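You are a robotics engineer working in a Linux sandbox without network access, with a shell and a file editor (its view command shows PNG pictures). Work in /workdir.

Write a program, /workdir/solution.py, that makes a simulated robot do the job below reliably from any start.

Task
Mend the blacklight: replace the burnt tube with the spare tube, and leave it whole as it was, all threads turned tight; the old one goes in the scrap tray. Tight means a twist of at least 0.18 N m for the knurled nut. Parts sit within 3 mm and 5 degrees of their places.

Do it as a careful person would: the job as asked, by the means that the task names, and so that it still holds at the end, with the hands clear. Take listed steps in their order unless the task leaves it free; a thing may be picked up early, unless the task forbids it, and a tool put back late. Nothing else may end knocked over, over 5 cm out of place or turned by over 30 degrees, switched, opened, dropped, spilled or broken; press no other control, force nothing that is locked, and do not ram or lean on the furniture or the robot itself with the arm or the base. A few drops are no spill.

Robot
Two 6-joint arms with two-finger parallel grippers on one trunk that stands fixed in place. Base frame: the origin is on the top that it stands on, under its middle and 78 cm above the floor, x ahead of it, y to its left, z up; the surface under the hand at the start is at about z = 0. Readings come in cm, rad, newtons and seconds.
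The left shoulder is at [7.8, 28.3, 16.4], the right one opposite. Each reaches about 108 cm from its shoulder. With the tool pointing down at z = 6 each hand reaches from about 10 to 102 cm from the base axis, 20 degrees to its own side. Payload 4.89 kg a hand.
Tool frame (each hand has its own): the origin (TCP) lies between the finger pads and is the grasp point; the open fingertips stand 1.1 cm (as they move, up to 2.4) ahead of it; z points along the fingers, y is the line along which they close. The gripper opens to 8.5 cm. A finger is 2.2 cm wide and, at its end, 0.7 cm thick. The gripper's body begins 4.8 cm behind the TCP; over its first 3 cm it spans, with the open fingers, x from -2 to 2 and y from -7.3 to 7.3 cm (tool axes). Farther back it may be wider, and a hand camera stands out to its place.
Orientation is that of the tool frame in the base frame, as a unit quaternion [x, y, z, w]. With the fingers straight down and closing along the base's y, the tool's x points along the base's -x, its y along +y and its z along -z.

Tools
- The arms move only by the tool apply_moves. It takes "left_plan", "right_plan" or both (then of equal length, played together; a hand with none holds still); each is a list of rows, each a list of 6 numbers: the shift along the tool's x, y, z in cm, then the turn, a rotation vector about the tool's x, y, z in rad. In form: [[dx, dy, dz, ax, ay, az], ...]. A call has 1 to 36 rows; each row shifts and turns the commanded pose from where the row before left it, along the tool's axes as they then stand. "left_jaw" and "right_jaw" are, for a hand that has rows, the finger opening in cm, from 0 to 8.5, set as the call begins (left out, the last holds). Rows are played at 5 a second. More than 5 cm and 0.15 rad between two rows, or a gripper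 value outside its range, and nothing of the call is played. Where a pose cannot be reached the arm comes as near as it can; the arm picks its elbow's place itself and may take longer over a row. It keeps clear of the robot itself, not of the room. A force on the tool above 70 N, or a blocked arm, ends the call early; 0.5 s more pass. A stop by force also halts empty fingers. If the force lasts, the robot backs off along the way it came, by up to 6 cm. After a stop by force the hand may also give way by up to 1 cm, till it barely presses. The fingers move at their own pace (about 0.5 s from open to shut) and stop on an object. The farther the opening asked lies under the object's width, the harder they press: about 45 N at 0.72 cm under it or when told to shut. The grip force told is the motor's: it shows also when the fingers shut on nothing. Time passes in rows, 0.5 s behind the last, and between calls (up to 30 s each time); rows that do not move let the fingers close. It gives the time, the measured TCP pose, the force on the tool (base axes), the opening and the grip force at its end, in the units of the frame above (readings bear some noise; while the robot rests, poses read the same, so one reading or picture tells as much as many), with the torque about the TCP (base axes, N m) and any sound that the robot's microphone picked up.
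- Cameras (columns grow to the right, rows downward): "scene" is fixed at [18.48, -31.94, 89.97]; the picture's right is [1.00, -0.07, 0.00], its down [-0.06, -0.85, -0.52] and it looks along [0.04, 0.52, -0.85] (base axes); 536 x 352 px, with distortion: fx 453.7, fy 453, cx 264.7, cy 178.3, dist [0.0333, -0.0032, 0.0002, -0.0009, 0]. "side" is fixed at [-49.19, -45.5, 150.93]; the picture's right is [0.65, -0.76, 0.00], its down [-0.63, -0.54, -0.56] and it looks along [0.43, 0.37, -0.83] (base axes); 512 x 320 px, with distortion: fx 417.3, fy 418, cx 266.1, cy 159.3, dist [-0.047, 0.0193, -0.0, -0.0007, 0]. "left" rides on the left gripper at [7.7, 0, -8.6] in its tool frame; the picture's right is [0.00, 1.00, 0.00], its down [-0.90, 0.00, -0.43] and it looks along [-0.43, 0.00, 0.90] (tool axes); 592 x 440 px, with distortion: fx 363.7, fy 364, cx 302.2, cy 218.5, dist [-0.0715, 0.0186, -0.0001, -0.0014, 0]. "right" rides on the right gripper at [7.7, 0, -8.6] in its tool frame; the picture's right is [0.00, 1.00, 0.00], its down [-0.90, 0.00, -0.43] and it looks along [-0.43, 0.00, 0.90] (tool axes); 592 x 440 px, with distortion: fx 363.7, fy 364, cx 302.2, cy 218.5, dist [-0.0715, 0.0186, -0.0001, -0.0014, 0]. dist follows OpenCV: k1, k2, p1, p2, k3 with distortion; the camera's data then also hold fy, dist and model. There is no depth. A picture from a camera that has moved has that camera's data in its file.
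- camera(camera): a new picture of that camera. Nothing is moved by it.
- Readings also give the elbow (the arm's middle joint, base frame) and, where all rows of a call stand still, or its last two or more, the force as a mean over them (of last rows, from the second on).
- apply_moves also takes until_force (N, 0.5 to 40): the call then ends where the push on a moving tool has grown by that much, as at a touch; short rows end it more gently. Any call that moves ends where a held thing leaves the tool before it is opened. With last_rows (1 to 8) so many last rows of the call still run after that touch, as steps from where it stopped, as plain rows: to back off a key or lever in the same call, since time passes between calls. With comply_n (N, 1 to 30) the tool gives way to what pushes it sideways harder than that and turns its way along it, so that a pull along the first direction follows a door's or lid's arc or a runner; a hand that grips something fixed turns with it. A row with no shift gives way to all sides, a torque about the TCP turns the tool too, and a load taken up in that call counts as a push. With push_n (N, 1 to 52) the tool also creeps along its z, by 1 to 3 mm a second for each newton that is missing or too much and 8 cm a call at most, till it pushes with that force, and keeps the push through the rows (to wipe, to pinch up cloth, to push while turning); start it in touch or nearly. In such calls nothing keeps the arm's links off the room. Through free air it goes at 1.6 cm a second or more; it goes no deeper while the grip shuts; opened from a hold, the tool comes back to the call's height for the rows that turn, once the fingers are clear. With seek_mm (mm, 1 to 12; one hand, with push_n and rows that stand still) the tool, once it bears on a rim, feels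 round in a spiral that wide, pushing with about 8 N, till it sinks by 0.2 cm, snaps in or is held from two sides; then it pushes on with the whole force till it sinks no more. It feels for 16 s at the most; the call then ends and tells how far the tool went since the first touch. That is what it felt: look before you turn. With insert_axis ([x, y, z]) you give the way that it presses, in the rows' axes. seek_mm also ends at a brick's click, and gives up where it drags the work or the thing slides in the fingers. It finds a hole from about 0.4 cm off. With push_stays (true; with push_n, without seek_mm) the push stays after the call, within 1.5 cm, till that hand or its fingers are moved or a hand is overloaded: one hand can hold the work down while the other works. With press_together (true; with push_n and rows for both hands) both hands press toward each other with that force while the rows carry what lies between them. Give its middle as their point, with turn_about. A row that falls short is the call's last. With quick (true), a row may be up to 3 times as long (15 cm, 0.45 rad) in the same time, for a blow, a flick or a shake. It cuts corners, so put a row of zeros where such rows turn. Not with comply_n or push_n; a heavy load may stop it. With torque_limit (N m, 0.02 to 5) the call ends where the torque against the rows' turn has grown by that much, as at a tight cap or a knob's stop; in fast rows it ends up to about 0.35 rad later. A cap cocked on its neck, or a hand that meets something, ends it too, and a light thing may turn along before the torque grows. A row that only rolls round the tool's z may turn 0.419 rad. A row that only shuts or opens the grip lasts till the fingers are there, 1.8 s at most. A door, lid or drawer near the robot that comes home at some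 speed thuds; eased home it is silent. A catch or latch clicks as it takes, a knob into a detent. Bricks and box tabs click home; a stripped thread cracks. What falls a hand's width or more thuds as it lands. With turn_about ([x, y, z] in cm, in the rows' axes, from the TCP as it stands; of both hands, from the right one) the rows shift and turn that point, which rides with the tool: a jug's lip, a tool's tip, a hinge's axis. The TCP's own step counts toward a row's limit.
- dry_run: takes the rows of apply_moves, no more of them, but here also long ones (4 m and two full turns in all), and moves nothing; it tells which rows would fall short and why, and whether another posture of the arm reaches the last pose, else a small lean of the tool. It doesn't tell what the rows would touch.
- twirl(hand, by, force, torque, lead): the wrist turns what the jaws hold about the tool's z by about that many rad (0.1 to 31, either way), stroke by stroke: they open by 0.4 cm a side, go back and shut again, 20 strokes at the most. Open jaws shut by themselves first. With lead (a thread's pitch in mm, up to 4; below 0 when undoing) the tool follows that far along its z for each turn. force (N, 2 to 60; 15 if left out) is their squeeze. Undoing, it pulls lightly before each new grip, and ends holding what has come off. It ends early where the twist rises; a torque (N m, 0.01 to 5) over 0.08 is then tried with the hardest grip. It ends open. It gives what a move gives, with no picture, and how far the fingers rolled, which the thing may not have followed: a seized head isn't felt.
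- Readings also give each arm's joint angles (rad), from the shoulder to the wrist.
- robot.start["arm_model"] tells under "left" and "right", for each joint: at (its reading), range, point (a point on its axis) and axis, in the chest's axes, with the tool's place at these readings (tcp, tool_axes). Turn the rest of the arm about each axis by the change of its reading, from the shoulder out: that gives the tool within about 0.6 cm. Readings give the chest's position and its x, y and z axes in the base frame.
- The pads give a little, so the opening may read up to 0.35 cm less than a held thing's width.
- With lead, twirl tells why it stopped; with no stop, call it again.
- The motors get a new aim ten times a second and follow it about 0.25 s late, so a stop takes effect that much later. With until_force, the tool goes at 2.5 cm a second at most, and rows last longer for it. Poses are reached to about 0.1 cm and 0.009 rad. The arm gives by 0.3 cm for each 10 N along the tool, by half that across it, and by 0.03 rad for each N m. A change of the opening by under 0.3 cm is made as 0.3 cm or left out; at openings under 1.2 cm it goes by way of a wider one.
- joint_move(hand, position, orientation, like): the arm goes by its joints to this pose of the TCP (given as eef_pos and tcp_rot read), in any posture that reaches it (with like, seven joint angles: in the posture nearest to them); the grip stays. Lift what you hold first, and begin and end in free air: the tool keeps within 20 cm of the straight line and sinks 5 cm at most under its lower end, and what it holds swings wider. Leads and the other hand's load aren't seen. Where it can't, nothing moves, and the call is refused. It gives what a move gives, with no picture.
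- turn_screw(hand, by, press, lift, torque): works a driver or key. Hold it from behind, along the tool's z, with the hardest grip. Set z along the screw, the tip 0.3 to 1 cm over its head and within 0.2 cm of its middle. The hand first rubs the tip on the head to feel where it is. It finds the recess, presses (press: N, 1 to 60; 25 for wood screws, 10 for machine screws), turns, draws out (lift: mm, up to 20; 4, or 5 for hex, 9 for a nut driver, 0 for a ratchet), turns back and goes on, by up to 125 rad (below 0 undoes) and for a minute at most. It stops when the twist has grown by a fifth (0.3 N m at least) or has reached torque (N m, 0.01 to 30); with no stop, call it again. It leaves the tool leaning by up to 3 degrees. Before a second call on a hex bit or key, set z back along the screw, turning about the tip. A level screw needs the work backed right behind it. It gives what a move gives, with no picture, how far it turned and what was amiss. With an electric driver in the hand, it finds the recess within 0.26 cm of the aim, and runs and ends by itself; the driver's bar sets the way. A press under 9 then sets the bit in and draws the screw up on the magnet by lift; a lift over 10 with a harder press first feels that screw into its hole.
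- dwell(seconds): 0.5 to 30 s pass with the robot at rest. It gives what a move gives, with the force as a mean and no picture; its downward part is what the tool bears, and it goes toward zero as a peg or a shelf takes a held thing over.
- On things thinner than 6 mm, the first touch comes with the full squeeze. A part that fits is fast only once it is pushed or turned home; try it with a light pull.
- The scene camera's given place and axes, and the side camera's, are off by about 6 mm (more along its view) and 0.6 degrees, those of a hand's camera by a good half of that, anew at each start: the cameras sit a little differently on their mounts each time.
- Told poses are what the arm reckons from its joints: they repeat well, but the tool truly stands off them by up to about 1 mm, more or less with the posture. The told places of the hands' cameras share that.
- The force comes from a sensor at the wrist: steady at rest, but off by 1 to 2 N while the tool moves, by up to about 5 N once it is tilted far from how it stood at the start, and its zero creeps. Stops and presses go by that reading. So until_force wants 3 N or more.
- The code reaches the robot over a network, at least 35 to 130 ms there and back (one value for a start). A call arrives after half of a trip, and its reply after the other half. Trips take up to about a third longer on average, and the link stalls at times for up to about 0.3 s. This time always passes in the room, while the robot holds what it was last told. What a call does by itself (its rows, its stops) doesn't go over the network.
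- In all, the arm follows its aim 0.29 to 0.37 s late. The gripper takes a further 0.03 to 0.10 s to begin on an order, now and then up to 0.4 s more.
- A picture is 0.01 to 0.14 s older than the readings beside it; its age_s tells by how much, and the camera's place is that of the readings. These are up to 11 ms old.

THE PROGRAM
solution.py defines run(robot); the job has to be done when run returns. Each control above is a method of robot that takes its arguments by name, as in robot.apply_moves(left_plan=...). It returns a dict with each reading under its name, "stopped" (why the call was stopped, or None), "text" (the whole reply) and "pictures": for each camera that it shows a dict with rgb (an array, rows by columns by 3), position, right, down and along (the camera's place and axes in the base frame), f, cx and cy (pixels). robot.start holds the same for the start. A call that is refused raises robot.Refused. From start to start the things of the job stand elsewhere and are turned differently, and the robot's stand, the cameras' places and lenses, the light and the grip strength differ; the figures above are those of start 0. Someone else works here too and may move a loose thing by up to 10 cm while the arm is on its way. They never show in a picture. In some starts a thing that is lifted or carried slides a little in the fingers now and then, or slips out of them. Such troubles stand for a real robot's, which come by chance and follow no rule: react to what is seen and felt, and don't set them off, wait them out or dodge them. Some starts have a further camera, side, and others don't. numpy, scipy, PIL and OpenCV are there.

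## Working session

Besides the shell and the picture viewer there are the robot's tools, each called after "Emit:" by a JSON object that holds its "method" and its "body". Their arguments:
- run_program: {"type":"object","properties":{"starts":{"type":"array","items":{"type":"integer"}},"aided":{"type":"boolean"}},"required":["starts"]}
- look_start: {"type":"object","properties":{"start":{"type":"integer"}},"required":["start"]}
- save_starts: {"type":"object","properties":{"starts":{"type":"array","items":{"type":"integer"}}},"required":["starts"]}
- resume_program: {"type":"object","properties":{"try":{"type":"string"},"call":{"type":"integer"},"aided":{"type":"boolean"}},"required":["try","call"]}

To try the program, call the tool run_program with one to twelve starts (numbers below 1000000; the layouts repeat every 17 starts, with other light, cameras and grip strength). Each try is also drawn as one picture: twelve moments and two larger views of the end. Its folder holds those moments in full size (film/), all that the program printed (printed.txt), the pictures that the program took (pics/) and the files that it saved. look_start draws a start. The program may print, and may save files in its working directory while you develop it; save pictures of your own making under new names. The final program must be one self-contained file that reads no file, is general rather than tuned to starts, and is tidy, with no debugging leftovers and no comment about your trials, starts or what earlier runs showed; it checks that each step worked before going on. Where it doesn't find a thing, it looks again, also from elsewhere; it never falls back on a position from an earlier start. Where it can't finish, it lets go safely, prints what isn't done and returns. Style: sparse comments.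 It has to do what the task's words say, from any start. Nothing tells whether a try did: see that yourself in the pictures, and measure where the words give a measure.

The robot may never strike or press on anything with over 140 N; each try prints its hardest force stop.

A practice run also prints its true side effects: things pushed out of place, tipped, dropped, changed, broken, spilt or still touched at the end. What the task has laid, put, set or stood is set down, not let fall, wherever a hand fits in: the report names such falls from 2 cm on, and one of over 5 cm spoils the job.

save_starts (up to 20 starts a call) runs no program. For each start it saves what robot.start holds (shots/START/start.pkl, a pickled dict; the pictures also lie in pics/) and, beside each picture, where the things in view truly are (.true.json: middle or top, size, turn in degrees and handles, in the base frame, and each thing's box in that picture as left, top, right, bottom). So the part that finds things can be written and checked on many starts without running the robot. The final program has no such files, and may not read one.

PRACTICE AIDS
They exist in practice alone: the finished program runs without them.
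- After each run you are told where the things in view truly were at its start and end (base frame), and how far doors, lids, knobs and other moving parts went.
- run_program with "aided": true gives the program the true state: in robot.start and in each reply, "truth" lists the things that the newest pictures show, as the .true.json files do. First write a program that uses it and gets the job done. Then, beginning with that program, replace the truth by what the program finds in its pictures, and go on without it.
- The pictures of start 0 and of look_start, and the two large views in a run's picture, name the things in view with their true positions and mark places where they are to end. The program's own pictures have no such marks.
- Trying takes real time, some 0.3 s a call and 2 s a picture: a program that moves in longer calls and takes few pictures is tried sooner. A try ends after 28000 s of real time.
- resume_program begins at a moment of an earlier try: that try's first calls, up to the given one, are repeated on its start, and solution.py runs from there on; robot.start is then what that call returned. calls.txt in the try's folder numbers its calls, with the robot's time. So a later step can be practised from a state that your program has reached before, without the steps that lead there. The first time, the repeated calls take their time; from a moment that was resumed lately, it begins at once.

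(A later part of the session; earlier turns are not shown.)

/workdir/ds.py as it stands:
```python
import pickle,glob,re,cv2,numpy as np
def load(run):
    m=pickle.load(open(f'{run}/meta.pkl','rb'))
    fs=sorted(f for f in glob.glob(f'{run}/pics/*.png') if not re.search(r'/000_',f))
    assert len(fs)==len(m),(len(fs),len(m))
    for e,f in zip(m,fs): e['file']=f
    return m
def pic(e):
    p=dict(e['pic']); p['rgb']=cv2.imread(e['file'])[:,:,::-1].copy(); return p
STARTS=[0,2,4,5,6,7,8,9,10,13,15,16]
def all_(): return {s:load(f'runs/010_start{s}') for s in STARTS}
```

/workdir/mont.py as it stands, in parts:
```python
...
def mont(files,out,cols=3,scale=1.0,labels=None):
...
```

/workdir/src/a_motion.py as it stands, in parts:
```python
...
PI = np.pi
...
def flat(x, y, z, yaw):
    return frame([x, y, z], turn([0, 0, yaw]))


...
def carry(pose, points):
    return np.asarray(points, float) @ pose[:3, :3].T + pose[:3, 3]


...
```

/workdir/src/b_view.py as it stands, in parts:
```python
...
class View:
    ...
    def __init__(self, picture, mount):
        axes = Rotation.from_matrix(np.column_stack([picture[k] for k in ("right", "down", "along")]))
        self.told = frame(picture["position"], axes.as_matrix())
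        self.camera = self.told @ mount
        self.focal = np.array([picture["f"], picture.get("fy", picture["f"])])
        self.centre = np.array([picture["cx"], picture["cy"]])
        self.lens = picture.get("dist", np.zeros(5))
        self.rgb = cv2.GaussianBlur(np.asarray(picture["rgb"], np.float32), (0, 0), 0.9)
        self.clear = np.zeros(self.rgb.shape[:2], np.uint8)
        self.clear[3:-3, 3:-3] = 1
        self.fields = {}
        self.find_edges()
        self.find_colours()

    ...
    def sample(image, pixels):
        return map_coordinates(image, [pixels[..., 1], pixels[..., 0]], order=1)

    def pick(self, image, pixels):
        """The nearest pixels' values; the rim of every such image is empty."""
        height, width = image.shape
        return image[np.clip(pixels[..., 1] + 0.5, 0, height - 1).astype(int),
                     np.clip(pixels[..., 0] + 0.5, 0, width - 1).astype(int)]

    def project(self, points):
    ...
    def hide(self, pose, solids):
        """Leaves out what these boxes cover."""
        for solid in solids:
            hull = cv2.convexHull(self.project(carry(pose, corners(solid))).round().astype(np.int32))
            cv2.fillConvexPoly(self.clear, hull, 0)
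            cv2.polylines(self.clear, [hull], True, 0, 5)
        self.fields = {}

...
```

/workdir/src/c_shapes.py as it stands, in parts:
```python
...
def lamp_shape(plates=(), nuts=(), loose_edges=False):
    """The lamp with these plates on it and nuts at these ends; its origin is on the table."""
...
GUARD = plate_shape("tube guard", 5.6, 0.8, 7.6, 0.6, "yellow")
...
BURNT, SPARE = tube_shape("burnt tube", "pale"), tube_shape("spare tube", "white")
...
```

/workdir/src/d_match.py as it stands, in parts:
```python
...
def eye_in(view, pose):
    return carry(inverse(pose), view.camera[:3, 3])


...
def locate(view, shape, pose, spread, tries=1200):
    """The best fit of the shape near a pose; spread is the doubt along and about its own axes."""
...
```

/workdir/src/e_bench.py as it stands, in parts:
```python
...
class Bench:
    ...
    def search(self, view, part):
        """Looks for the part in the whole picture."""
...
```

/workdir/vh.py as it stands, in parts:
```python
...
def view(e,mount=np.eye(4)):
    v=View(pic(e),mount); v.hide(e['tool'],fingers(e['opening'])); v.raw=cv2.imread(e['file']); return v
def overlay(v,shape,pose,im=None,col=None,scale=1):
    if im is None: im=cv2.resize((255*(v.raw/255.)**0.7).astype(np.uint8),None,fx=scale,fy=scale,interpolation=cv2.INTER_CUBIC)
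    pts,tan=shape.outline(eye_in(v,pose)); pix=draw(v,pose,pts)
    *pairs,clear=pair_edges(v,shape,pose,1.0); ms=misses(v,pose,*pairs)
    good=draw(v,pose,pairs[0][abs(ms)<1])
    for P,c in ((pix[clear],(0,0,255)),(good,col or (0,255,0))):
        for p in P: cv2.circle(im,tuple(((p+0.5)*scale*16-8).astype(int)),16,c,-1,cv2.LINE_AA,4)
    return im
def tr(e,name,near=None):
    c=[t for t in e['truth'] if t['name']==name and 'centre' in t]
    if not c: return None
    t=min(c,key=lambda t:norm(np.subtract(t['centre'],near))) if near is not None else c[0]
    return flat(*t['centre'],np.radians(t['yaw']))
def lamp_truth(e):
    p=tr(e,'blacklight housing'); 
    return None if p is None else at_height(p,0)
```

```bash
cd /workdir; grep -v '   mv ' runs/014_start3/log.txt | cut -c1-175
```

```text
   0.0 STEP look the work over
  14.2 search blacklight #1 ok e0.73 c0.91 s1.00 at [17.81  0.04  0.  ] y90.4 t0.0 ERR [-0.19  0.04  0.  ] 0.4 tt0
  30.8 calibrated 0.730 [-0.02 -0.26  0.28] [-0.  0.  0.]
  36.6 search failed scrap tray
  39.2 search failed scrap tray
  42.7 search failed scrap tray
  47.2 search scrap tray #11 ok e0.77 c0.96 s1.00 at [ 25.06 -28.93   1.3 ] y90.2 t0.0 ERR [0.06 0.07 0.  ] 0.2 tt0
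  47.2 search spare tube #11 ok e0.98 c0.99 s1.00 at [23.54 30.34  0.8 ] y1.9 t0.4 ERR [-0.06  0.24 -0.3 ] -2.1 tt3
  47.2 STEP take a nut off
  57.4 lamp blacklight #13 ok e0.99 c0.86 s0.58 at [17.98  0.04  0.  ] y-89.8 t0.0 ERR [-0.02  0.04  0.  ] 0.2 tt0
 111.7 hold knurled nut #14 ok e0.61 c0.97 s0.67 at [18.02 -8.99  9.51] y33.8 t0.2 ERR [0.02 0.11 0.01] -0.0 tt0 rel [-0.06  0.01  1.88]
 114.8 hold knurled nut #15 ok e0.72 c0.97 s0.68 at [ 26.2  -14.35   9.43] y-89.9 t0.1 ERR [-0.    0.05 -0.07] -0.0 tt0 rel [-0.11  0.01  1.96]
 121.7 track knurled nut #16 ok e0.83 c0.97 s1.00 at [ 26.19 -14.37   0.8 ] y0.0 t0.0 ERR [-0.01  0.03  0.  ] 0.0 tt0
 121.7 STEP take a nut off
 130.7 lamp blacklight #18 ok e0.97 c0.80 s0.81 at [18.   -0.08  0.  ] y-89.9 t0.0 ERR [ 0.   -0.08  0.  ] 0.1 tt0
 186.2 hold knurled nut #19 ok e0.77 c0.97 s0.65 at [17.98  8.93  9.31] y48.0 t0.1 ERR [-0.12 -0.07 -0.19] -0.0 tt0 rel [ 0.01 -0.01  2.07]
 189.3 hold knurled nut #20 ok e0.76 c0.97 s0.64 at [21.8  15.65  9.58] y-90.0 t0.1 ERR [-0.    0.15 -0.12] -0.0 tt0 rel [-0.04 -0.02  1.99]
 196.4 track knurled nut #21 ok e0.88 c0.97 s1.00 at [21.8  15.51  0.8 ] y0.0 t0.0 ERR [-0.    0.01  0.  ] 0.0 tt0
 196.4 STEP take the lamp bezel off
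 200.3 grasp lamp bezel right 0.000 5.400 [-2.5  -0.    2.07]
 203.6 lamp blacklight #23 ok e0.99 c0.86 s1.00 at [17.97  0.03  0.  ] y-89.8 t0.0 ERR [-0.03  0.03  0.  ] 0.2 tt0
 210.8 hold lamp bezel #24 ok e0.83 c0.93 s0.61 at [17.95  0.02  9.04] y-89.8 t0.2 ERR [-0.05  0.02 -0.06] 0.2 tt0 rel [-2.51  0.02  2.13]
 212.8 hold lamp bezel #25 ok e0.78 c0.95 s0.64 at [27.47  0.05  8.75] y-89.7 t0.1 ERR [ 0.07  0.05 -0.35] 0.3 tt0 rel [-2.55 -0.04  2.46]
 219.7 track lamp bezel #26 ok e0.81 c0.99 s1.00 at [27.32 -0.1   0.4 ] y-89.6 t0.0 ERR [ 0.02 -0.    0.  ] 0.4 tt0
 219.7 STEP take the filter pane off
 223.2 track lamp bezel #27 ok e0.86 c0.99 s1.00 at [27.28 -0.19  0.4 ] y-89.8 t0.0 ERR [-0.02 -0.09  0.  ] 0.2 tt0
 223.2 grasp filter pane right 0.000 6.000 [-2.5  -0.    1.92]
 226.7 lamp blacklight #28 ok e0.98 c0.82 s1.00 at [17.98  0.02  0.  ] y-89.8 t0.0 ERR [-0.02  0.02  0.  ] 0.2 tt0
 233.9 hold filter pane #29 ok e0.81 c0.98 s0.62 at [18.04  0.05  9.1 ] y-89.9 t0.2 ERR [0.04 0.05 0.  ] 0.1 tt0 rel [-2.51 -0.03  1.98]
 235.7 hold filter pane #30 ok e0.85 c0.98 s0.62 at [27.27 -0.24  9.07] y-89.7 t0.1 ERR [-0.03  0.06 -0.13] 0.3 tt0 rel [-2.47 -0.02  2.06]
 242.6 track filter pane #31 ok e0.84 c0.98 s1.00 at [27.28 -0.19  1.25] y-89.9 t0.0 ERR [-0.02  0.01 -0.05] 0.1 tt0
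 242.6 STEP take the tube guard off
 246.2 track filter pane #32 ok e0.90 c0.97 s1.00 at [27.23 -0.25  1.25] y-89.7 t0.0 ERR [-0.07 -0.05 -0.05] 0.3 tt0
 246.2 grasp tube guard right 0.000 6.600 [-2.5  -0.    1.85]
 249.7 lamp blacklight #33 ok e0.99 c0.81 s1.00 at [17.98  0.02  0.  ] y-89.8 t0.0 ERR [-0.02  0.02  0.  ] 0.2 tt0
 257.0 hold tube guard #34 ok e0.73 c0.98 s0.60 at [17.99  0.05  9.01] y-89.8 t0.1 ERR [-0.01  0.05 -0.09] 0.2 tt0 rel [-2.52 -0.01  1.94]
 258.8 hold tube guard #35 ok e0.76 c0.98 s0.60 at [27.28 -0.25  9.13] y-89.8 t0.3 ERR [-0.02  0.05  0.03] 0.2 tt0 rel [-2.52 -0.05  1.9 ]
 265.5 track tube guard #36 ok e0.79 c0.99 s1.00 at [27.17 -0.26  2.1 ] y-89.7 t0.0 ERR [-0.03  0.04  0.  ] 0.3 tt0
 265.5 STEP put the burnt tube in the scrap tray
 265.5 grasp burnt tube right 0.400 1.900 [ 0.   -0.    1.92]
 268.3 lamp blacklight #37 ok e0.54 c0.95 s0.56 at [17.96  0.14  0.  ] y-89.9 t0.0 ERR [-0.04  0.14  0.  ] 0.1 tt0
 277.0 hold burnt tube #38 ok e0.58 c0.76 s0.63 at [17.98  0.01  9.09] y-90.2 t0.7 ERR [-0.02  0.01 -0.41] -0.2 tt0 rel [ 0.12 -0.02  2.32]
 280.2 hold burnt tube #39 ok e0.68 c0.78 s0.53 at [ 25.09 -28.83   9.85] y-90.2 t7.9 ERR [-0.01  0.07 -0.15] -1.2 tt8 rel [ 0.03 -0.02  2.06]
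 280.2 track scrap tray #39 ok e0.81 c0.98 s0.43 at [ 25.01 -28.93   1.3 ] y90.1 t0.0 ERR [0.01 0.07 0.  ] 0.1 tt0
 288.3 track burnt tube #40 ok e0.61 c0.80 s1.00 at [ 24.93 -29.02   1.2 ] y92.0 t0.0 ERR [ 0.03 -0.02  0.  ] 1.0 tt0
 288.3 STEP fit the spare tube
 288.3 grasp spare tube right 0.154 3.400 [ 0.   -0.    1.92]
 292.7 track spare tube #41 ok e0.70 c0.80 s1.00 at [23.61 30.14  0.8 ] y4.4 t0.0 ERR [ 0.01  0.04 -0.3 ] 0.4 tt3
 299.0 hold spare tube #42 ok e0.71 c0.82 s0.55 at [23.66 30.18  4.91] y-175.9 t0.4 ERR [ 0.06  0.08 -0.19] 0.1 tt3 rel [-0.02  0.04  1.81]
 302.2 hold spare tube #43 ok e0.68 c0.81 s0.54 at [18.    0.09  9.44] y-90.0 t0.3 ERR [-0.    0.09 -0.26] -0.0 tt3 rel [0.03 0.   1.88]
 302.2 lamp blacklight #43 ok e0.58 c0.94 s0.47 at [17.93 -0.15  0.  ] y-90.2 t0.0 ERR [-0.07 -0.15  0.  ] -0.2 tt0
 304.0 hold spare tube #44 ok e0.65 c0.82 s0.55 at [17.99 -0.22  5.65] y-90.0 t0.8 ERR [-0.01  0.08 -0.15] -0.0 tt3 rel [ 0.08 -0.05  1.72]
 304.0 lamp blacklight #44 ok e0.56 c0.87 s0.40 at [17.97 -0.18  0.  ] y-90.2 t0.0 ERR [-0.03 -0.18  0.  ] -0.2 tt0
 305.6 hold spare tube #45 ok e0.71 c0.84 s0.55 at [17.99 -0.19  5.53] y-90.2 t0.2 ERR [-0.01  0.11 -0.17] -0.2 tt2 rel [ 0.08 -0.07  1.7 ]
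 305.6 lamp blacklight #45 ok e0.56 c0.78 s0.40 at [17.96 -0.17  0.  ] y-90.3 t0.0 ERR [-0.04 -0.17  0.  ] -0.3 tt0
 334.3 snapped spare tube False 2.445
 338.2 lamp blacklight #46 ok e0.60 c0.95 s0.55 at [17.96 -0.16  0.  ] y-90.2 t0.0 ERR [-0.04 -0.16  0.  ] -0.2 tt0
 338.2 seated? spare tube #46 ok e0.73 c0.80 s1.00 at [18.05 -0.12  3.34] y-89.8 t0.6 ERR [ 0.05 -0.02  0.14] 0.2 tt0 rel [-0.03  0.08  0.14]
 338.2 STEP put the tube guard back
 338.2 grasp tube guard right 0.000 6.600 [-2.5  -0.    1.85]
 340.7 track tube guard #47 ok e0.80 c0.99 s1.00 at [27.19 -0.25  2.1 ] y-89.7 t0.0 ERR [-0.01  0.05  0.  ] 0.3 tt0
 346.8 hold tube guard #48 ok e0.77 c0.98 s0.60 at [27.2  -0.3   4.33] y-89.8 t0.2 ERR [-0.    0.   -0.07] 0.2 tt0 rel [-2.47 -0.01  1.89]
 348.9 hold tube guard #49 ok e0.76 c0.98 s0.60 at [17.99 -0.14  9.09] y-89.8 t0.1 ERR [-0.01  0.06 -0.11] 0.2 tt0 rel [-2.49 -0.04  1.91]
 348.9 lamp blacklight #49 ok e0.63 c0.71 s0.45 at [18.17  0.02  0.  ] y-90.0 t0.0 ERR [0.17 0.02 0.  ] -0.0 tt0
 350.5 hold tube guard #50 ok e0.72 c0.98 s0.60 at [18.13  0.03  8.75] y-90.2 t0.2 ERR [-0.07  0.03 -0.05] -0.2 tt0 rel [-2.5  -0.01  1.94]
 350.5 lamp blacklight #50 ok e0.54 c0.68 s0.50 at [18.12 -0.15  0.  ] y-89.8 t0.0 ERR [ 0.12 -0.15  0.  ] 0.2 tt0
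 352.1 hold tube guard #51 ok e0.75 c0.98 s0.60 at [18.09 -0.18  8.77] y-89.8 t0.1 ERR [-0.01  0.02 -0.03] 0.2 tt0 rel [-2.48  0.02  1.94]
 352.1 lamp blacklight #51 ok e0.63 c0.62 s0.44 at [17.87  0.14  0.  ] y-89.9 t0.0 ERR [-0.13  0.14  0.  ] 0.1 tt0
 353.7 hold tube guard #52 ok e0.75 c0.98 s0.60 at [17.85  0.21  8.78] y-89.7 t0.3 ERR [-0.05  0.11 -0.12] 0.3 tt0 rel [-2.55  0.03  1.96]
 353.7 lamp blacklight #52 BAD e0.46 c0.71 s0.55 at [18.13  0.05  0.  ] y-90.0 t0.0 ERR [0.13 0.05 0.  ] 0.0 tt0
 357.2 search failed blacklight
 361.0 search blacklight #54 ok e0.65 c0.77 s1.00 at [18.   -0.24  0.  ] y90.1 t0.0
 365.7 hold tube guard #55 ok e0.75 c0.98 s0.60 at [18.08 -0.31  9.1 ] y-89.9 t0.2 ERR [-0.02  0.09 -0.1 ] 0.1 tt1 rel [-2.48 -0.04  1.94]
 365.7 lamp blacklight #55 ok e0.56 c0.68 s0.45 at [17.85  0.03  0.  ] y-89.9 t0.0 ERR [-0.15  0.03  0.  ] 0.1 tt0
 367.3 hold tube guard #56 ok e0.75 c0.98 s0.61 at [17.82  0.08  8.79] y-89.9 t0.2 ERR [ 0.02  0.08 -0.11] 0.1 tt0 rel [-2.53 -0.01  1.95]
 367.3 lamp blacklight #56 ok e0.60 c0.74 s0.48 at [17.84 -0.17  0.  ] y-89.8 t0.0 ERR [-0.16 -0.17  0.  ] 0.2 tt0
 368.9 hold tube guard #57 ok e0.77 c0.98 s0.60 at [17.89 -0.12  8.79] y-89.9 t0.2 ERR [-0.01  0.08 -0.11] 0.1 tt0 rel [-2.57 -0.05  1.95]
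 368.9 lamp blacklight #57 ok e0.64 c0.65 s0.37 at [17.86  0.05  0.  ] y-89.8 t0.0 ERR [-0.14  0.05  0.  ] 0.2 tt0
 370.5 hold tube guard #58 ok e0.76 c0.98 s0.60 at [17.83 -0.02  8.87] y-89.9 t0.3 ERR [ 0.03  0.08 -0.13] 0.1 tt0 rel [-2.5  -0.02  1.87]
 370.5 lamp blacklight #58 ok e0.62 c0.72 s0.48 at [17.86 -0.16  0.  ] y-89.5 t0.0 ERR [-0.14 -0.16  0.  ] 0.5 tt0
 372.2 hold tube guard #59 ok e0.76 c0.98 s0.60 at [17.88 -0.17  8.74] y-89.4 t0.4 ERR [-0.02  0.03 -0.06] 0.6 tt0 rel [-2.48 -0.03  1.93]
 372.2 lamp blacklight #59 ok e0.73 c0.62 s0.37 at [17.89  0.13  0.  ] y-89.7 t0.0 ERR [-0.11  0.13  0.  ] 0.3 tt0
 375.4 hold tube guard #60 ok e0.77 c0.98 s0.60 at [17.86  0.08  7.97] y-89.5 t1.0 ERR [ 0.06  0.08 -0.03] -0.5 tt1 rel [-2.43 -0.01  1.83]
 375.4 CAUGHT tube guard
 378.2 hold tube guard #61 ok e0.75 c0.98 s0.60 at [17.91  0.23  9.11] y-89.8 t0.1 ERR [ 0.01  0.03 -0.09] 0.2 tt0 rel [-2.48 -0.06  1.83]
 378.2 lamp blacklight #61 ok e0.60 c0.77 s0.49 at [17.91  0.03  0.  ] y-89.7 t0.0 ERR [-0.09  0.03  0.  ] 0.3 tt0
 379.8 hold tube guard #62 ok e0.74 c0.98 s0.60 at [17.85  0.07  8.75] y-89.8 t0.2 ERR [-0.05  0.07 -0.15] 0.2 tt0 rel [-2.47 -0.02  1.89]
 379.8 lamp blacklight #62 ok e0.70 c0.63 s0.36 at [17.84  0.03  0.  ] y-89.8 t0.0 ERR [-0.16  0.03  0.  ] 0.2 tt0
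 381.8 hold tube guard #63 ok e0.79 c0.98 s0.60 at [17.89  0.04  7.83] y-89.7 t0.2 ERR [-0.01  0.04 -0.07] 0.3 tt0 rel [-2.44 -0.06  1.87]
 381.8 CAUGHT tube guard
 384.6 hold tube guard #64 ok e0.77 c0.98 s0.60 at [17.78  0.08  9.15] y-89.9 t0.3 ERR [-0.02  0.08 -0.15] 0.1 tt1 rel [-2.52 -0.    1.83]
 384.6 lamp blacklight #64 ok e0.72 c0.80 s0.44 at [17.88  0.04  0.  ] y-89.8 t0.0 ERR [-0.12  0.04  0.  ] 0.2 tt0
 386.2 hold tube guard #65 ok e0.76 c0.98 s0.60 at [17.91  0.02  8.8 ] y-89.8 t0.1 ERR [ 0.01  0.02 -0.1 ] 0.2 tt0 rel [-2.52 -0.04  1.83]
 386.2 lamp blacklight #65 ok e0.70 c0.65 s0.38 at [18.27  0.14  0.  ] y-89.8 t0.0 ERR [0.27 0.14 0.  ] 0.2 tt0
 387.8 hold tube guard #66 ok e0.72 c0.98 s0.60 at [18.2   0.08  8.82] y-89.9 t0.1 ERR [ 0.    0.08 -0.08] 0.1 tt0 rel [-2.49  0.01  1.82]
 387.8 lamp blacklight #66 ok e0.63 c0.63 s0.45 at [18.1   0.16  0.  ] y-89.8 t0.0 ERR [0.1  0.16 0.  ] 0.2 tt0
 389.4 hold tube guard #67 ok e0.75 c0.98 s0.60 at [18.09  0.09  8.82] y-89.4 t0.3 ERR [-0.01 -0.01 -0.08] 0.6 tt1 rel [-2.46  0.    1.81]
 389.4 lamp blacklight #67 BAD e0.48 c0.75 s0.48 at [18.12 -0.16  0.  ] y-89.8 t0.0 ERR [ 0.12 -0.16  0.  ] 0.2 tt0
 392.9 search failed blacklight
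 396.7 search blacklight #69 ok e0.68 c0.76 s1.00 at [17.99 -0.2   0.  ] y90.1 t0.0
 401.2 hold tube guard #70 ok e0.78 c0.98 s0.60 at [17.97 -0.25  9.03] y-90.1 t0.3 ERR [-0.03  0.05 -0.07] -0.1 tt0 rel [-2.46 -0.02  1.87]
 401.2 lamp blacklight #70 ok e0.53 c0.68 s0.44 at [18.2   0.02  0.  ] y-90.0 t0.0 ERR [0.2  0.02 0.  ] -0.0 tt0
 402.8 hold tube guard #71 ok e0.72 c0.98 s0.60 at [18.17  0.01  8.84] y-90.1 t0.2 ERR [-0.03  0.01 -0.06] -0.1 tt0 rel [-2.48 -0.02  1.83]
 402.8 lamp blacklight #71 ok e0.58 c0.69 s0.52 at [18.12 -0.17  0.  ] y-89.8 t0.0 ERR [ 0.12 -0.17  0.  ] 0.2 tt0
 404.4 hold tube guard #72 ok e0.76 c0.98 s0.60 at [18.11 -0.2   8.78] y-89.6 t0.4 ERR [ 0.01  0.   -0.12] 0.4 tt0 rel [-2.49 -0.04  1.85]
 404.4 lamp blacklight #72 ok e0.69 c0.65 s0.37 at [18.13  0.14  0.  ] y-89.8 t0.0 ERR [0.13 0.14 0.  ] 0.2 tt0
 406.0 hold tube guard #73 ok e0.76 c0.98 s0.60 at [18.07  0.02  8.83] y-89.7 t0.2 ERR [-0.03  0.02 -0.07] 0.3 tt0 rel [-2.42 -0.02  1.83]
 406.0 lamp blacklight #73 ok e0.52 c0.73 s0.53 at [17.87 -0.16  0.  ] y-89.6 t0.0 ERR [-0.13 -0.16  0.  ] 0.4 tt0
 407.6 hold tube guard #74 ok e0.76 c0.98 s0.60 at [17.81 -0.12  8.77] y-89.6 t0.0 ERR [ 0.01  0.08 -0.13] 0.4 tt0 rel [-2.49  0.01  1.87]
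 407.6 lamp blacklight #74 ok e0.65 c0.65 s0.39 at [17.85  0.03  0.  ] y-89.9 t0.0 ERR [-0.15  0.03  0.  ] 0.1 tt0
 411.0 hold tube guard #75 ok e0.74 c0.98 s0.60 at [17.89  0.02  7.33] y-89.8 t0.3 ERR [-0.01  0.02 -0.07] 0.2 tt0 rel [-2.52 -0.07  1.84]
 412.5 hold tube guard #76 ok e0.77 c0.98 s0.60 at [17.9   0.02  7.07] y-89.9 t0.8 ERR [0.   0.02 0.07] 0.1 tt1 rel [-2.52 -0.08  1.79]
 412.5 CAUGHT tube guard
 415.5 hold tube guard #77 ok e0.73 c0.98 s0.60 at [17.83  0.01  9.04] y-90.1 t0.5 ERR [ 0.03  0.01 -0.06] -0.1 tt1 rel [-2.45 -0.04  1.85]
 415.5 lamp blacklight #77 ok e0.59 c0.78 s0.56 at [17.9  -0.16  0.  ] y-89.7 t0.0 ERR [-0.1  -0.16  0.  ] 0.3 tt0
 417.1 hold tube guard #78 ok e0.72 c0.98 s0.60 at [17.89 -0.11  8.77] y-89.6 t0.1 ERR [-0.01  0.09 -0.03] 0.4 tt1 rel [-2.45 -0.02  1.88]
 417.1 lamp blacklight #78 ok e0.65 c0.71 s0.49 at [17.86 -0.19  0.  ] y-89.7 t0.0 ERR [-0.14 -0.19  0.  ] 0.3 tt0
 419.1 hold tube guard #79 ok e0.74 c0.98 s0.60 at [17.91 -0.    7.4 ] y-89.8 t0.6 ERR [ 0.01  0.1  -0.1 ] 0.2 tt1 rel [-2.57 -0.03  1.77]
 420.9 hold tube guard #80 ok e0.78 c0.98 s0.60 at [17.92  0.    6.67] y-89.9 t0.8 ERR [ 0.02  0.   -0.03] 0.1 tt1 rel [-2.57 -0.05  1.79]
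 420.9 CAUGHT tube guard
 423.8 hold tube guard #81 ok e0.75 c0.98 s0.60 at [17.81 -0.26  8.97] y-89.5 t0.2 ERR [ 0.01  0.04 -0.13] 0.5 tt1 rel [-2.53  0.03  1.92]
 423.8 lamp blacklight #81 ok e0.65 c0.62 s0.45 at [17.89  0.01  0.  ] y-89.8 t0.0 ERR [-0.11  0.01  0.  ] 0.2 tt0
 425.4 hold tube guard #82 ok e0.76 c0.98 s0.60 at [17.95 -0.06  8.91] y-89.6 t0.4 ERR [-0.05  0.04  0.01] 0.4 tt1 rel [-2.49  0.01  1.81]
 425.4 lamp blacklight #82 ok e0.53 c0.71 s0.54 at [17.82 -0.17  0.  ] y-89.8 t0.0 ERR [-0.18 -0.17  0.  ] 0.2 tt0
 427.0 hold tube guard #83 ok e0.76 c0.98 s0.60 at [17.86 -0.2   8.75] y-90.0 t0.1 ERR [-0.04 -0.   -0.05] -0.0 tt1 rel [-2.49  0.01  1.86]
 427.0 lamp blacklight #83 ok e0.76 c0.63 s0.38 at [17.84  0.14  0.  ] y-90.0 t0.0 ERR [-0.16  0.14  0.  ] 0.0 tt0
 428.6 hold tube guard #84 ok e0.78 c0.98 s0.60 at [17.93  0.12  8.87] y-90.0 t0.0 ERR [ 0.03  0.02 -0.03] -0.0 tt1 rel [-2.52 -0.03  1.79]
 428.6 lamp blacklight #84 ok e0.52 c0.76 s0.53 at [17.87 -0.15  0.  ] y-89.6 t0.0 ERR [-0.13 -0.15  0.  ] 0.4 tt0
 430.3 hold tube guard #85 ok e0.76 c0.98 s0.60 at [17.86 -0.16  8.71] y-89.5 t0.1 ERR [-0.04  0.04 -0.09] 0.5 tt1 rel [-2.54  0.    1.88]
 430.3 lamp blacklight #85 ok e0.72 c0.65 s0.41 at [17.88  0.16  0.  ] y-89.9 t0.0 ERR [-0.12  0.16  0.  ] 0.1 tt0
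 433.6 hold tube guard #86 ok e0.75 c0.98 s0.60 at [17.94  0.09  7.34] y-90.0 t0.1 ERR [ 0.04  0.09 -0.06] 0.0 tt1 rel [-2.51 -0.02  1.84]
 436.6 hold tube guard #87 ok e0.85 c0.98 s0.60 at [17.94  0.06  5.01] y-89.9 t0.1 ERR [0.04 0.06 0.01] 0.1 tt0 rel [-2.47 -0.02  1.76]
 439.7 lamp blacklight #88 BAD e0.49 c0.47 s1.00 at [17.96  0.05  0.  ] y-89.8 t0.0 ERR [-0.04  0.05  0.  ] 0.2 tt0
 442.7 lamp blacklight #89 BAD e0.51 c0.45 s1.00 at [17.95  0.31  0.  ] y-89.9 t0.0 ERR [-0.05  0.31  0.  ] 0.1 tt0
 446.1 lamp blacklight #90 BAD e0.52 c0.45 s1.00 at [17.97  0.04  0.  ] y-89.8 t0.0 ERR [-0.03  0.04  0.  ] 0.2 tt0
 449.9 search failed blacklight
 453.6 search failed blacklight
 458.4 search failed blacklight
 462.6 search failed blacklight
 466.1 search failed blacklight
 470.6 search failed blacklight
 474.4 search failed blacklight
 479.3 search failed blacklight
 500.4 search failed blacklight
 503.8 search failed blacklight
 508.6 search failed blacklight
 508.6 TROUBLE the blacklight was not found
```

```bash
cd /workdir; awk '$1>304 && $1<339' runs/014_start3/log.txt | grep '   mv ' | cut -c1-190 | awk 'NR<12 || NR>20'; ls runs/014_start3/pics | head -20 | tr '\n' ' '; cat > lv.py <<'E'
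from vh import *
for f in ('e_bench','f_hands','g_job'): exec(compile(open(f'/workdir/src/{f}.py').read(),f,'exec'))
def log(*a): pass
def shots(run):
    m=pickle.load(open(f'runs/{run}/meta.pkl','rb'))
    fs=sorted((f for f in glob.glob(f'runs/{run}/pics/*.png') if not re.search(r'/000_',f)),key=lambda f:int(f.split('/')[-1].split('_')[0]))
    assert len(fs)==len(m),(len(fs),len(m))
    for e,f in zip(m,fs): e['file']=f
    return [None]+m
def vw(e): return view(e,e['mount'])
E
cat > t11.py <<'E'
from lv import *
S=shots('014_start3'); ims=[]
for i in (37,44,50,51):
    e=S[i]; v=vw(e); L=flat(18,0,0,-PI/2)
    if i>37: v.hide(tr(e,'spare tube' if i<46 else 'tube guard'),(SPARE if i<46 else GUARD).bulk)
    ims.append(overlay(v,lamp_shape(),L,scale=1.5))
mont(ims,'v/a.png',2)
E
python3 t11.py
```

```text
 305.6    mv r [17.96 -0.18  7.26] y-90 e[ 0.03 -0.04  0.03] F[ 0.7 -0.2  0.4] T[0.04 0.11 0.  ] o1.57 g18.7  
 307.8    mv r [17.98 -0.14  5.53] y-90 e[ 0.05 -0.    0.  ] F[0.1 0.  0.7] T[0.02 0.01 0.  ] o1.57 g18.5 STOP stopped in row 6 (right hand): the force on the tool changed by as much as was 
 309.1    mv r [17.98 -0.13  5.53] y-90 e[0.04 0.01 0.06] F[ 0.34 -0.04  0.57] T[0.03 0.06 0.  ] o1.57 g19.2  
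 310.4    mv r [17.98 -0.11  5.43] y-90 e[0.03 0.02 0.02] F[0.71 0.87 0.81] T[-0.03  0.09  0.01] o1.57 g18.5  
 311.8    mv r [17.98 -0.11  5.41] y-90 e[0.03 0.02 0.07] F[0.8  3.79 2.55] T[-0.11  0.12  0.02] o1.57 g19.1  
 313.1    mv r [17.98 -0.11  5.41] y-90 e[0.03 0.02 0.14] F[0.8  3.79 2.49] T[-0.11  0.12  0.02] o1.57 g19.1  
 314.4    mv r [17.98 -0.07  5.34] y-90 e[0.03 0.06 0.14] F[0.88 4.13 3.09] T[-0.12  0.12  0.02] o1.57 g18.6  
 315.8    mv r [17.99 -0.06  5.23] y-90 e[0.04 0.07 0.1 ] F[1.02 3.72 3.01] T[-0.07  0.14  0.02] o1.57 g18.5  
 317.1    mv r [17.97 -0.05  5.16] y-90 e[0.02 0.08 0.1 ] F[0.7  3.42 2.96] T[0.04 0.13 0.02] o1.57 g19.3  
 318.4    mv r [17.98 -0.03  5.13] y-90 e[0.03 0.1  0.14] F[0.13 2.55 4.64] T[0.11 0.08 0.01] o1.57 g19.1  
 319.7    mv r [17.98 -0.03  5.13] y-90 e[0.03 0.1  0.21] F[0.   2.47 4.99] T[0.07 0.07 0.02] o1.57 g18.6  
 332.9    mv r [18.02 -0.    4.69] y-90 e[0.07 0.13 0.47] F[-1.1   3.02 13.39] T[0.21 0.04 0.01] o1.57 g18.4  
 334.3    mv r [18.03 -0.    4.69] y-90 e[0.08 0.13 0.54] F[-1.06  3.02 13.44] T[0.19 0.04 0.  ] o1.57 g18.9  
 336.3    mv r [18.02 -0.    4.69] y-90 e[0.06 0.1  0.43] F[ 0.29 -0.03  0.89] T[0.03 0.03 0.01] o1.89 g0.0  
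 338.2    mv r [17.93 -0.2  13.89] y-90 e[-0.02 -0.04 -0.09] F[0.4 0.  0. ] T[0.02 0.07 0.  ] o1.89 g0.1  
000_left.json 000_left.png 000_right.json 000_right.png 000_scene.json 000_scene.png 000_side.json 000_side.png 009_right.json 009_right.png 013_right.json 013_right.png 016_right.json 016_right.png 019_right.json 019_right.png 023_right.json 023_right.png 026_right.json 026_right.png 
```

View /workdir/v/a.png

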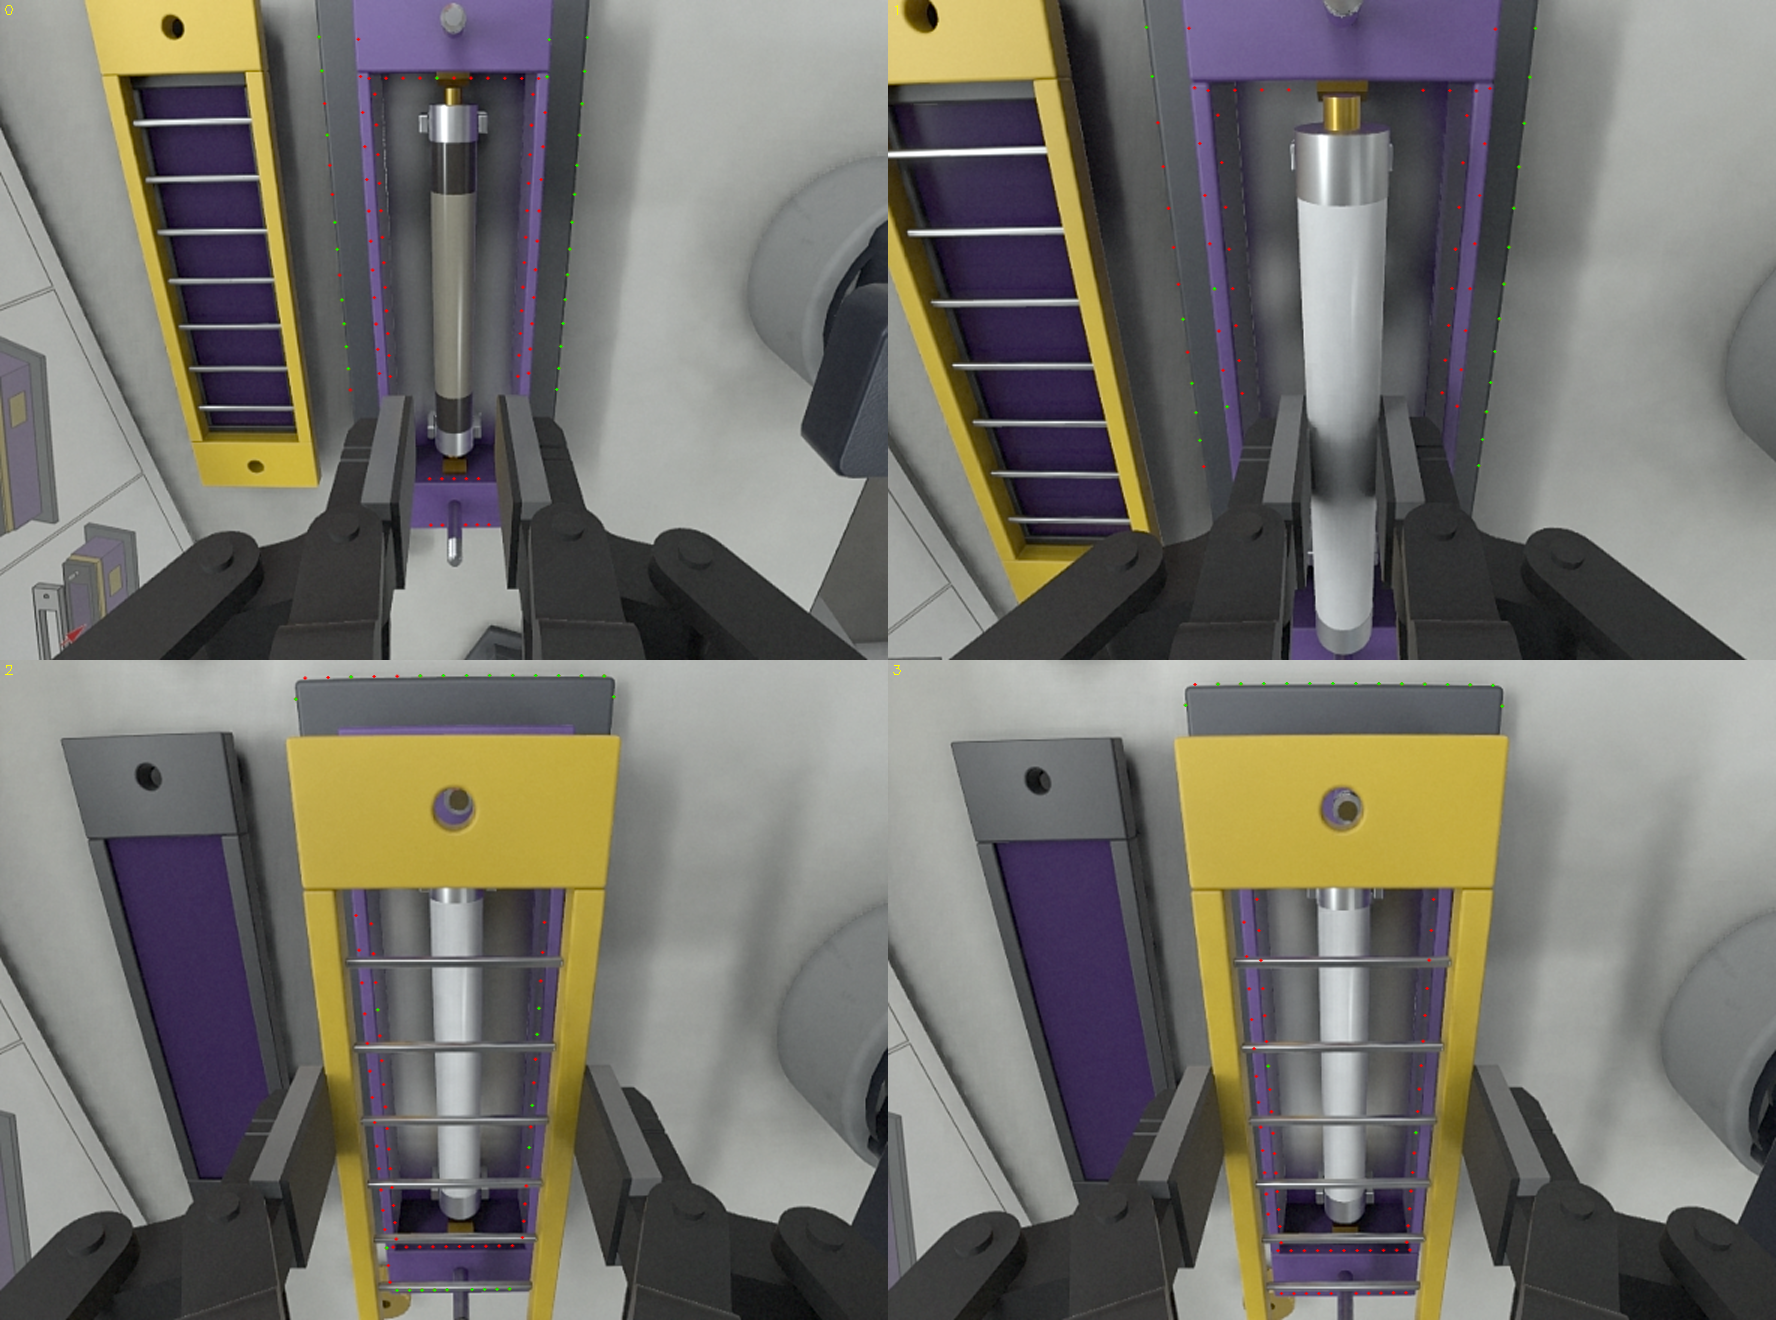

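```bash
cd /workdir; awk '$1>319 && $1<334' runs/014_start3/log.txt | grep '   mv ' | cut -c1-150; grep -c snap runs/014_start3/log.txt; grep -h -B3 'snap' runs/010_start{4,5,7}/printed.txt | cut -c1-140; cat > t12.py <<'E'
from lv import *
A=all_(); M=pickle.load(open('mounts.pkl','rb'))
# residuals of single model lines against truth, in cm along a given direction
def probe(v,pose,a,b,d,span=0.45):
    """edge strength profile for the line a-b shifted along d"""
    ts=np.arange(-span,span,0.02); pts=np.linspace(a,b,30); out=[]
    sh=lamp_shape(); eye=eye_in(v,pose)
    lev=np.log(v.rgb+14); gx,gy=(cv2.Sobel(lev,cv2.CV_32F,*o,scale=0.125) for o in ((1,0),(0,1))); sl=np.sqrt((gx*gx+gy*gy).mean(2))
    for t in ts:
        px=v.project(carry(pose,pts+t*np.array(d))); ok=v.pick(v.clear,px)>0
        out.append(v.sample(sl,px[ok]).mean() if ok.sum()>10 else np.nan)
    return ts,np.array(out)
lines={'win near':((7.7,-2,4.6),(7.7,2,4.6),(1,0,0)),'win far':((-7.7,-2,4.6),(-7.7,2,4.6),(-1,0,0)),'end near':((10.2,-2,4.6),(10.2,2,4.6),(1,0,0)),'end far':((-10.2,-2,4.6),(-10.2,2,4.6),(-1,0,0)),
 'rail +':((-6,2.7,4.6),(7,2.7,4.6),(0,1,0)),'rail -':((-6,-2.7,4.6),(7,-2.7,4.6),(0,-1,0)),'blk +':((8,2.8,4.6),(10,2.8,4.6),(0,1,0)),'blk -':((8,-2.8,4.6),(10,-2.8,4.6),(0,-1,0))}
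for tag in ('hover burnt','lamp open','left spare tube'):
  print(tag)
  for n,(a,b,d) in lines.items():
    P=[]
    for s in STARTS:
        for e in A[s]:
            if e['tag']==tag and s!=2:
                v=view(e,M[s]); L=lamp_truth(e)
                if L is None: continue
                base=lamp_shape(); base.edges=base.edges[base.edges[:,2]<1]
                L=locate(v,base,L,[.1,.1,0,0,0,.005],500).pose
                ts,p=probe(v,L,a,b,d); P.append(p)
    P=np.array(P)
    if np.isnan(P).all(): continue
    p=np.nanmean(P,0); k=[i for i in range(1,len(p)-1) if p[i]>p[i-1] and p[i]>=p[i+1] and p[i]>0.015]
    print('  ',n,[(round(abs(np.dot(a,d))+ts[i],2),round(p[i],3)) for i in k])
E
python3 t12.py 2>/dev/null | sed 's/np.float64//g; s/np.float32//g'
```

```text
 319.7    mv r [17.98 -0.03  5.13] y-90 e[0.03 0.1  0.21] F[0.   2.47 4.99] T[0.07 0.07 0.02] o1.57 g18.6  
 321.0    mv r [18.01  0.01  5.07] y-90 e[0.06 0.14 0.22] F[0.18 3.48 5.89] T[0.21 0.11 0.02] o1.57 g18.8  
 322.4    mv r [18.02  0.01  5.07] y-90 e[0.07 0.14 0.29] F[-0.1   4.45  7.81] T[0.25 0.1  0.04] o1.57 g18.7  
 323.7    mv r [18.    0.01  4.86] y-90 e[0.05 0.14 0.15] F[0.41 4.66 5.61] T[0.33 0.08 0.02] o1.57 g19.1  
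 325.0    mv r [18.    0.01  4.86] y-90 e[0.05 0.14 0.22] F[0.53 4.75 5.06] T[0.36 0.06 0.  ] o1.57 g18.8  
 326.3    mv r [18.   -0.02  4.79] y-90 e[0.05 0.11 0.22] F[0.06 4.75 5.74] T[0.29 0.08 0.01] o1.57 g18.8  
 327.7    mv r [18.02 -0.    4.69] y-90 e[0.07 0.13 0.19] F[0.1  4.83 5.63] T[0.31 0.06 0.02] o1.57 g18.6  
 329.0    mv r [18.02 -0.    4.69] y-90 e[0.07 0.13 0.26] F[-0.27  4.48  7.53] T[0.26 0.07 0.02] o1.57 g18.8  
 330.3    mv r [18.02 -0.    4.69] y-90 e[0.07 0.13 0.33] F[-0.23  4.46  7.7 ] T[0.31 0.07 0.02] o1.57 g18.8  
 331.6    mv r [18.02 -0.    4.69] y-90 e[0.07 0.13 0.4 ] F[-0.69  3.72 10.58] T[0.25 0.11 0.  ] o1.57 g18.7  
 332.9    mv r [18.02 -0.    4.69] y-90 e[0.07 0.13 0.47] F[-1.1   3.02 13.39] T[0.21 0.04 0.01] o1.57 g18.4  
1
   HELD spare tube lifted local=[0.06 0.02 1.83] tilt=0 dyaw=0 o=1.56 t=260.0
   HELD spare tube over local=[ 0.02 -0.    1.89] tilt=0 dyaw=-0 o=1.56 t=262.0
   HELD spare tube low local=[ 0.09 -0.02  1.92] tilt=0 dyaw=-0 o=1.56 t=263.5
down spare tube t=265.9 p=[17.91  0.08  5.11] e=[ 0.03  0.   -0.  ] F=[ 0.9 -2.1  2.4] Tz=0.03 o=1.56 g=18.0 heard: snap | stopped in row 7 
--
   HELD spare tube lifted local=[-0.07 -0.02  2.03] tilt=0 dyaw=0 o=1.57 t=249.9
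   HELD spare tube over local=[ 0.03 -0.05  1.93] tilt=0 dyaw=-0 o=1.57 t=252.3
   HELD spare tube low local=[-0.01 -0.06  1.99] tilt=0 dyaw=-0 o=1.57 t=253.7
down spare tube t=256.0 p=[13.01  5.    5.19] e=[ 0.07  0.01 -0.  ] F=[2.4 1.  1.1] Tz=0.03 o=1.57 g=16.6 heard: snap | stopped in row 7 (ri
--
push t=287.4 p=[13.07  0.04  5.1 ] e=[0.03 0.03 0.2 ] F=[-0.56 -0.85  5.82] Tz=-0.02 o=1.56 g=17.1 
push t=288.7 p=[13.07  0.05  5.1 ] e=[0.03 0.04 0.27] F=[-0.94 -1.48  8.5 ] Tz=-0.01 o=1.56 g=17.2 
push t=290.0 p=[13.08  0.05  5.1 ] e=[0.04 0.04 0.34] F=[-0.93 -1.51  8.62] Tz=-0.02 o=1.56 g=16.9 
push t=291.4 p=[13.07  0.06  5.1 ] e=[0.03 0.05 0.41] F=[-1.35 -2.42 11.46] Tz=0.0 o=1.56 g=17.4 heard: snap
hover burnt
   win near [((7.33), (0.073)), ((7.79), (0.171))]
   win far [((7.35), (0.071)), ((7.75), (0.166))]
   end near []
   end far [((9.87), (0.023)), ((10.33), (0.16))]
   rail + [((2.51), (0.146)), ((2.89), (0.133))]
   rail - [((2.51), (0.112)), ((2.89), (0.164))]
   blk + [((2.87), (0.085))]
   blk - [((2.89), (0.128))]
lamp open
   win near [((7.79), (0.232))]
   win far [((7.79), (0.156))]
   end near [((10.35), (0.141))]
   end far [((10.37), (0.129))]
   rail + [((2.51), (0.141)), ((2.89), (0.085))]
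   rail - [((2.49), (0.154)), ((2.89), (0.141))]
   blk + [((2.87), (0.094)), ((3.19), (0.041))]
   blk - [((2.91), (0.1)), ((3.13), (0.209))]
left spare tube
   win near [((7.33), (0.075)), ((7.77), (0.188))]
   win far [((7.35), (0.071)), ((7.77), (0.13))]
   end near []
   end far [((9.81), (0.026)), ((10.37), (0.138))]
   rail + [((2.53), (0.097)), ((2.89), (0.115))]
   rail - [((2.51), (0.105)), ((2.89), (0.157))]
   blk + [((2.87), (0.085))]
   blk - [((2.89), (0.127))]
```

```bash
cd /workdir; for d in runs/00[2-9]* runs/010*; do f=$d/printed.txt; n=$(grep -c '^push' $f); if grep -q 'down spare' $f; then echo "$d pushes $n: $(grep -E '^(push|down spare)' $f | tail -1 | cut -c1-125)"; fi; done; for d in runs/010*; do echo "$d $(grep -E '^pop' $d/printed.txt | sed -E 's/.*F=\[([^]]*)\].*/\1/' | awk '{printf "%s ", $3}')"; done
```

```text
runs/010_start0 pushes 7: push t=312.1 p=[18.02 20.15  5.4 ] e=[-0.01  0.08  0.5 ] F=[-1.19 -2.94 11.72] Tz=0.02 o=1.57 g=17.0 heard: snap
runs/010_start10 pushes 0: down spare tube t=274.3 p=[12.99 14.97  5.17] e=[-0.01  0.02 -0.  ] F=[-0.4  1.4  1.6] Tz=0.01 o=1.57 g=17.3 heard: snap | st
runs/010_start13 pushes 0: down spare tube t=275.4 p=[17.93 -9.93  5.15] e=[ 0.03 -0.02  0.  ] F=[ 1.6 -3.5 -1.1] Tz=0.09 o=1.55 g=18.1 heard: snap | st
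runs/010_start15 pushes 0: down spare tube t=268.6 p=[ 18.03 -10.03   5.22] e=[ 0.02  0.01 -0.  ] F=[-2.6  1.2  1.8] Tz=0.0 o=1.58 g=19.3 heard: snap | 
runs/010_start16 pushes 0: down spare tube t=273.4 p=[12.98 -0.03  5.16] e=[-0.05 -0.05 -0.  ] F=[-2.7 -0.2  2.4] Tz=0.01 o=1.56 g=18.5 heard: snap | st
runs/010_start2 pushes 14: push t=280.9 p=[18.    4.49  5.29] e=[ 0.02 -0.12  0.2 ] F=[-0.25 -5.72  6.9 ] Tz=0.01 o=1.57 g=17.7 
runs/010_start4 pushes 0: down spare tube t=265.9 p=[17.91  0.08  5.11] e=[ 0.03  0.   -0.  ] F=[ 0.9 -2.1  2.4] Tz=0.03 o=1.56 g=18.0 heard: snap | st
runs/010_start5 pushes 0: down spare tube t=256.0 p=[13.01  5.    5.19] e=[ 0.07  0.01 -0.  ] F=[2.4 1.  1.1] Tz=0.03 o=1.57 g=16.6 heard: snap | stopp
runs/010_start6 pushes 0: down spare tube t=311.0 p=[12.95 14.97  5.16] e=[-0.09 -0.03 -0.  ] F=[-1.3 -1.  -2. ] Tz=-0.01 o=1.55 g=16.8 heard: snap | s
runs/010_start7 pushes 6: push t=291.4 p=[13.07  0.06  5.1 ] e=[0.03 0.05 0.41] F=[-1.35 -2.42 11.46] Tz=0.0 o=1.56 g=17.4 heard: snap
runs/010_start0 0.4 -2.29 -2.78 -0.37 
runs/010_start10 0.82 -2.01 -2.43 -0.07 
runs/010_start13 0.32 0.14 -0.07 -0.08 -0.12 -0.13 -0.12 -0.21 0. 0.06 0.06 -0.03 
runs/010_start15 0.56 -2.59 -2.9 0.1 
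runs/010_start16 0.8 0.08 
runs/010_start2 0.53 -2.5 -2.84 -0.37 
runs/010_start4 0.59 -2.45 -2.79 -0.3 
runs/010_start5 -0.01 
runs/010_start6 0.18 
runs/010_start7 -0.22 
runs/010_start8 0.22 -1.61 -1.11 
runs/010_start9 0.16 0.16 0.07 0.05 -0.26 -0.32 -0.32 -0.38 -0.31 -0.32 -0.23 -0.43 
```

```bash
cd /workdir; cat > t13.py <<'E'
from lv import *
A=all_(); M=pickle.load(open('mounts.pkl','rb'))
for tag in ('hover tube guard','near tube guard','left tube guard'):
  for z in (0.0,):
    P=[]
    xs=np.arange(-7.4,7.4,0.02)
    for s in STARTS:
        for e in A[s]:
            if e['tag']==tag and s!=2:
                v=view(e,M[s]); T=tr(e,'tube guard')
                if T is None or T[2,3]>3: continue
                T=locate(v,GUARD,T,[.1,.1,0,0,0,.005],500).pose
                if T[1,0]>0: T=T@flat(0,0,0,PI)
                g=np.stack(np.meshgrid(xs,np.linspace(-1,1,7),[z],indexing='ij'),-1)[:,:,0]
                px=v.project(carry(T,g)); ok=v.pick(v.clear,px)>0
                l=v.sample(np.log(v.rgb[...,1]+14),px); l[~ok]=np.nan; P.append(np.nanmean(l,1))
    p=np.nanmean(P,0); d=np.gradient(p)
    up=[xs[i] for i in range(1,len(d)-1) if d[i]>d[i-1] and d[i]>=d[i+1] and d[i]>0.04]; dn=[xs[i] for i in range(1,len(d)-1) if d[i]<d[i-1] and d[i]<=d[i+1] and d[i]<-0.04]
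    print(tag,z,len(P),np.round(up,2),np.round(dn,2))
E
python3 t13.py 2>/dev/null
```

```text
hover tube guard 0.0 10 [-6.22 -4.2  -2.18 -0.16  1.86  3.86  5.88] [-7.32 -5.88 -3.9  -1.86  0.14  2.14  4.14  6.14]
near tube guard 0.0 10 [-6.38 -4.26 -2.22 -0.2   1.82  3.84  3.94  5.84  5.98  7.3 ] [-5.98 -3.94 -1.94  0.08  2.1   4.1   6.12]
left tube guard 0.0 11 [-6.24 -4.2  -2.18 -0.16  1.86  3.88  5.88  7.28] [-7.32 -5.88 -3.86 -1.86  0.14  2.14  4.14  6.14]
```

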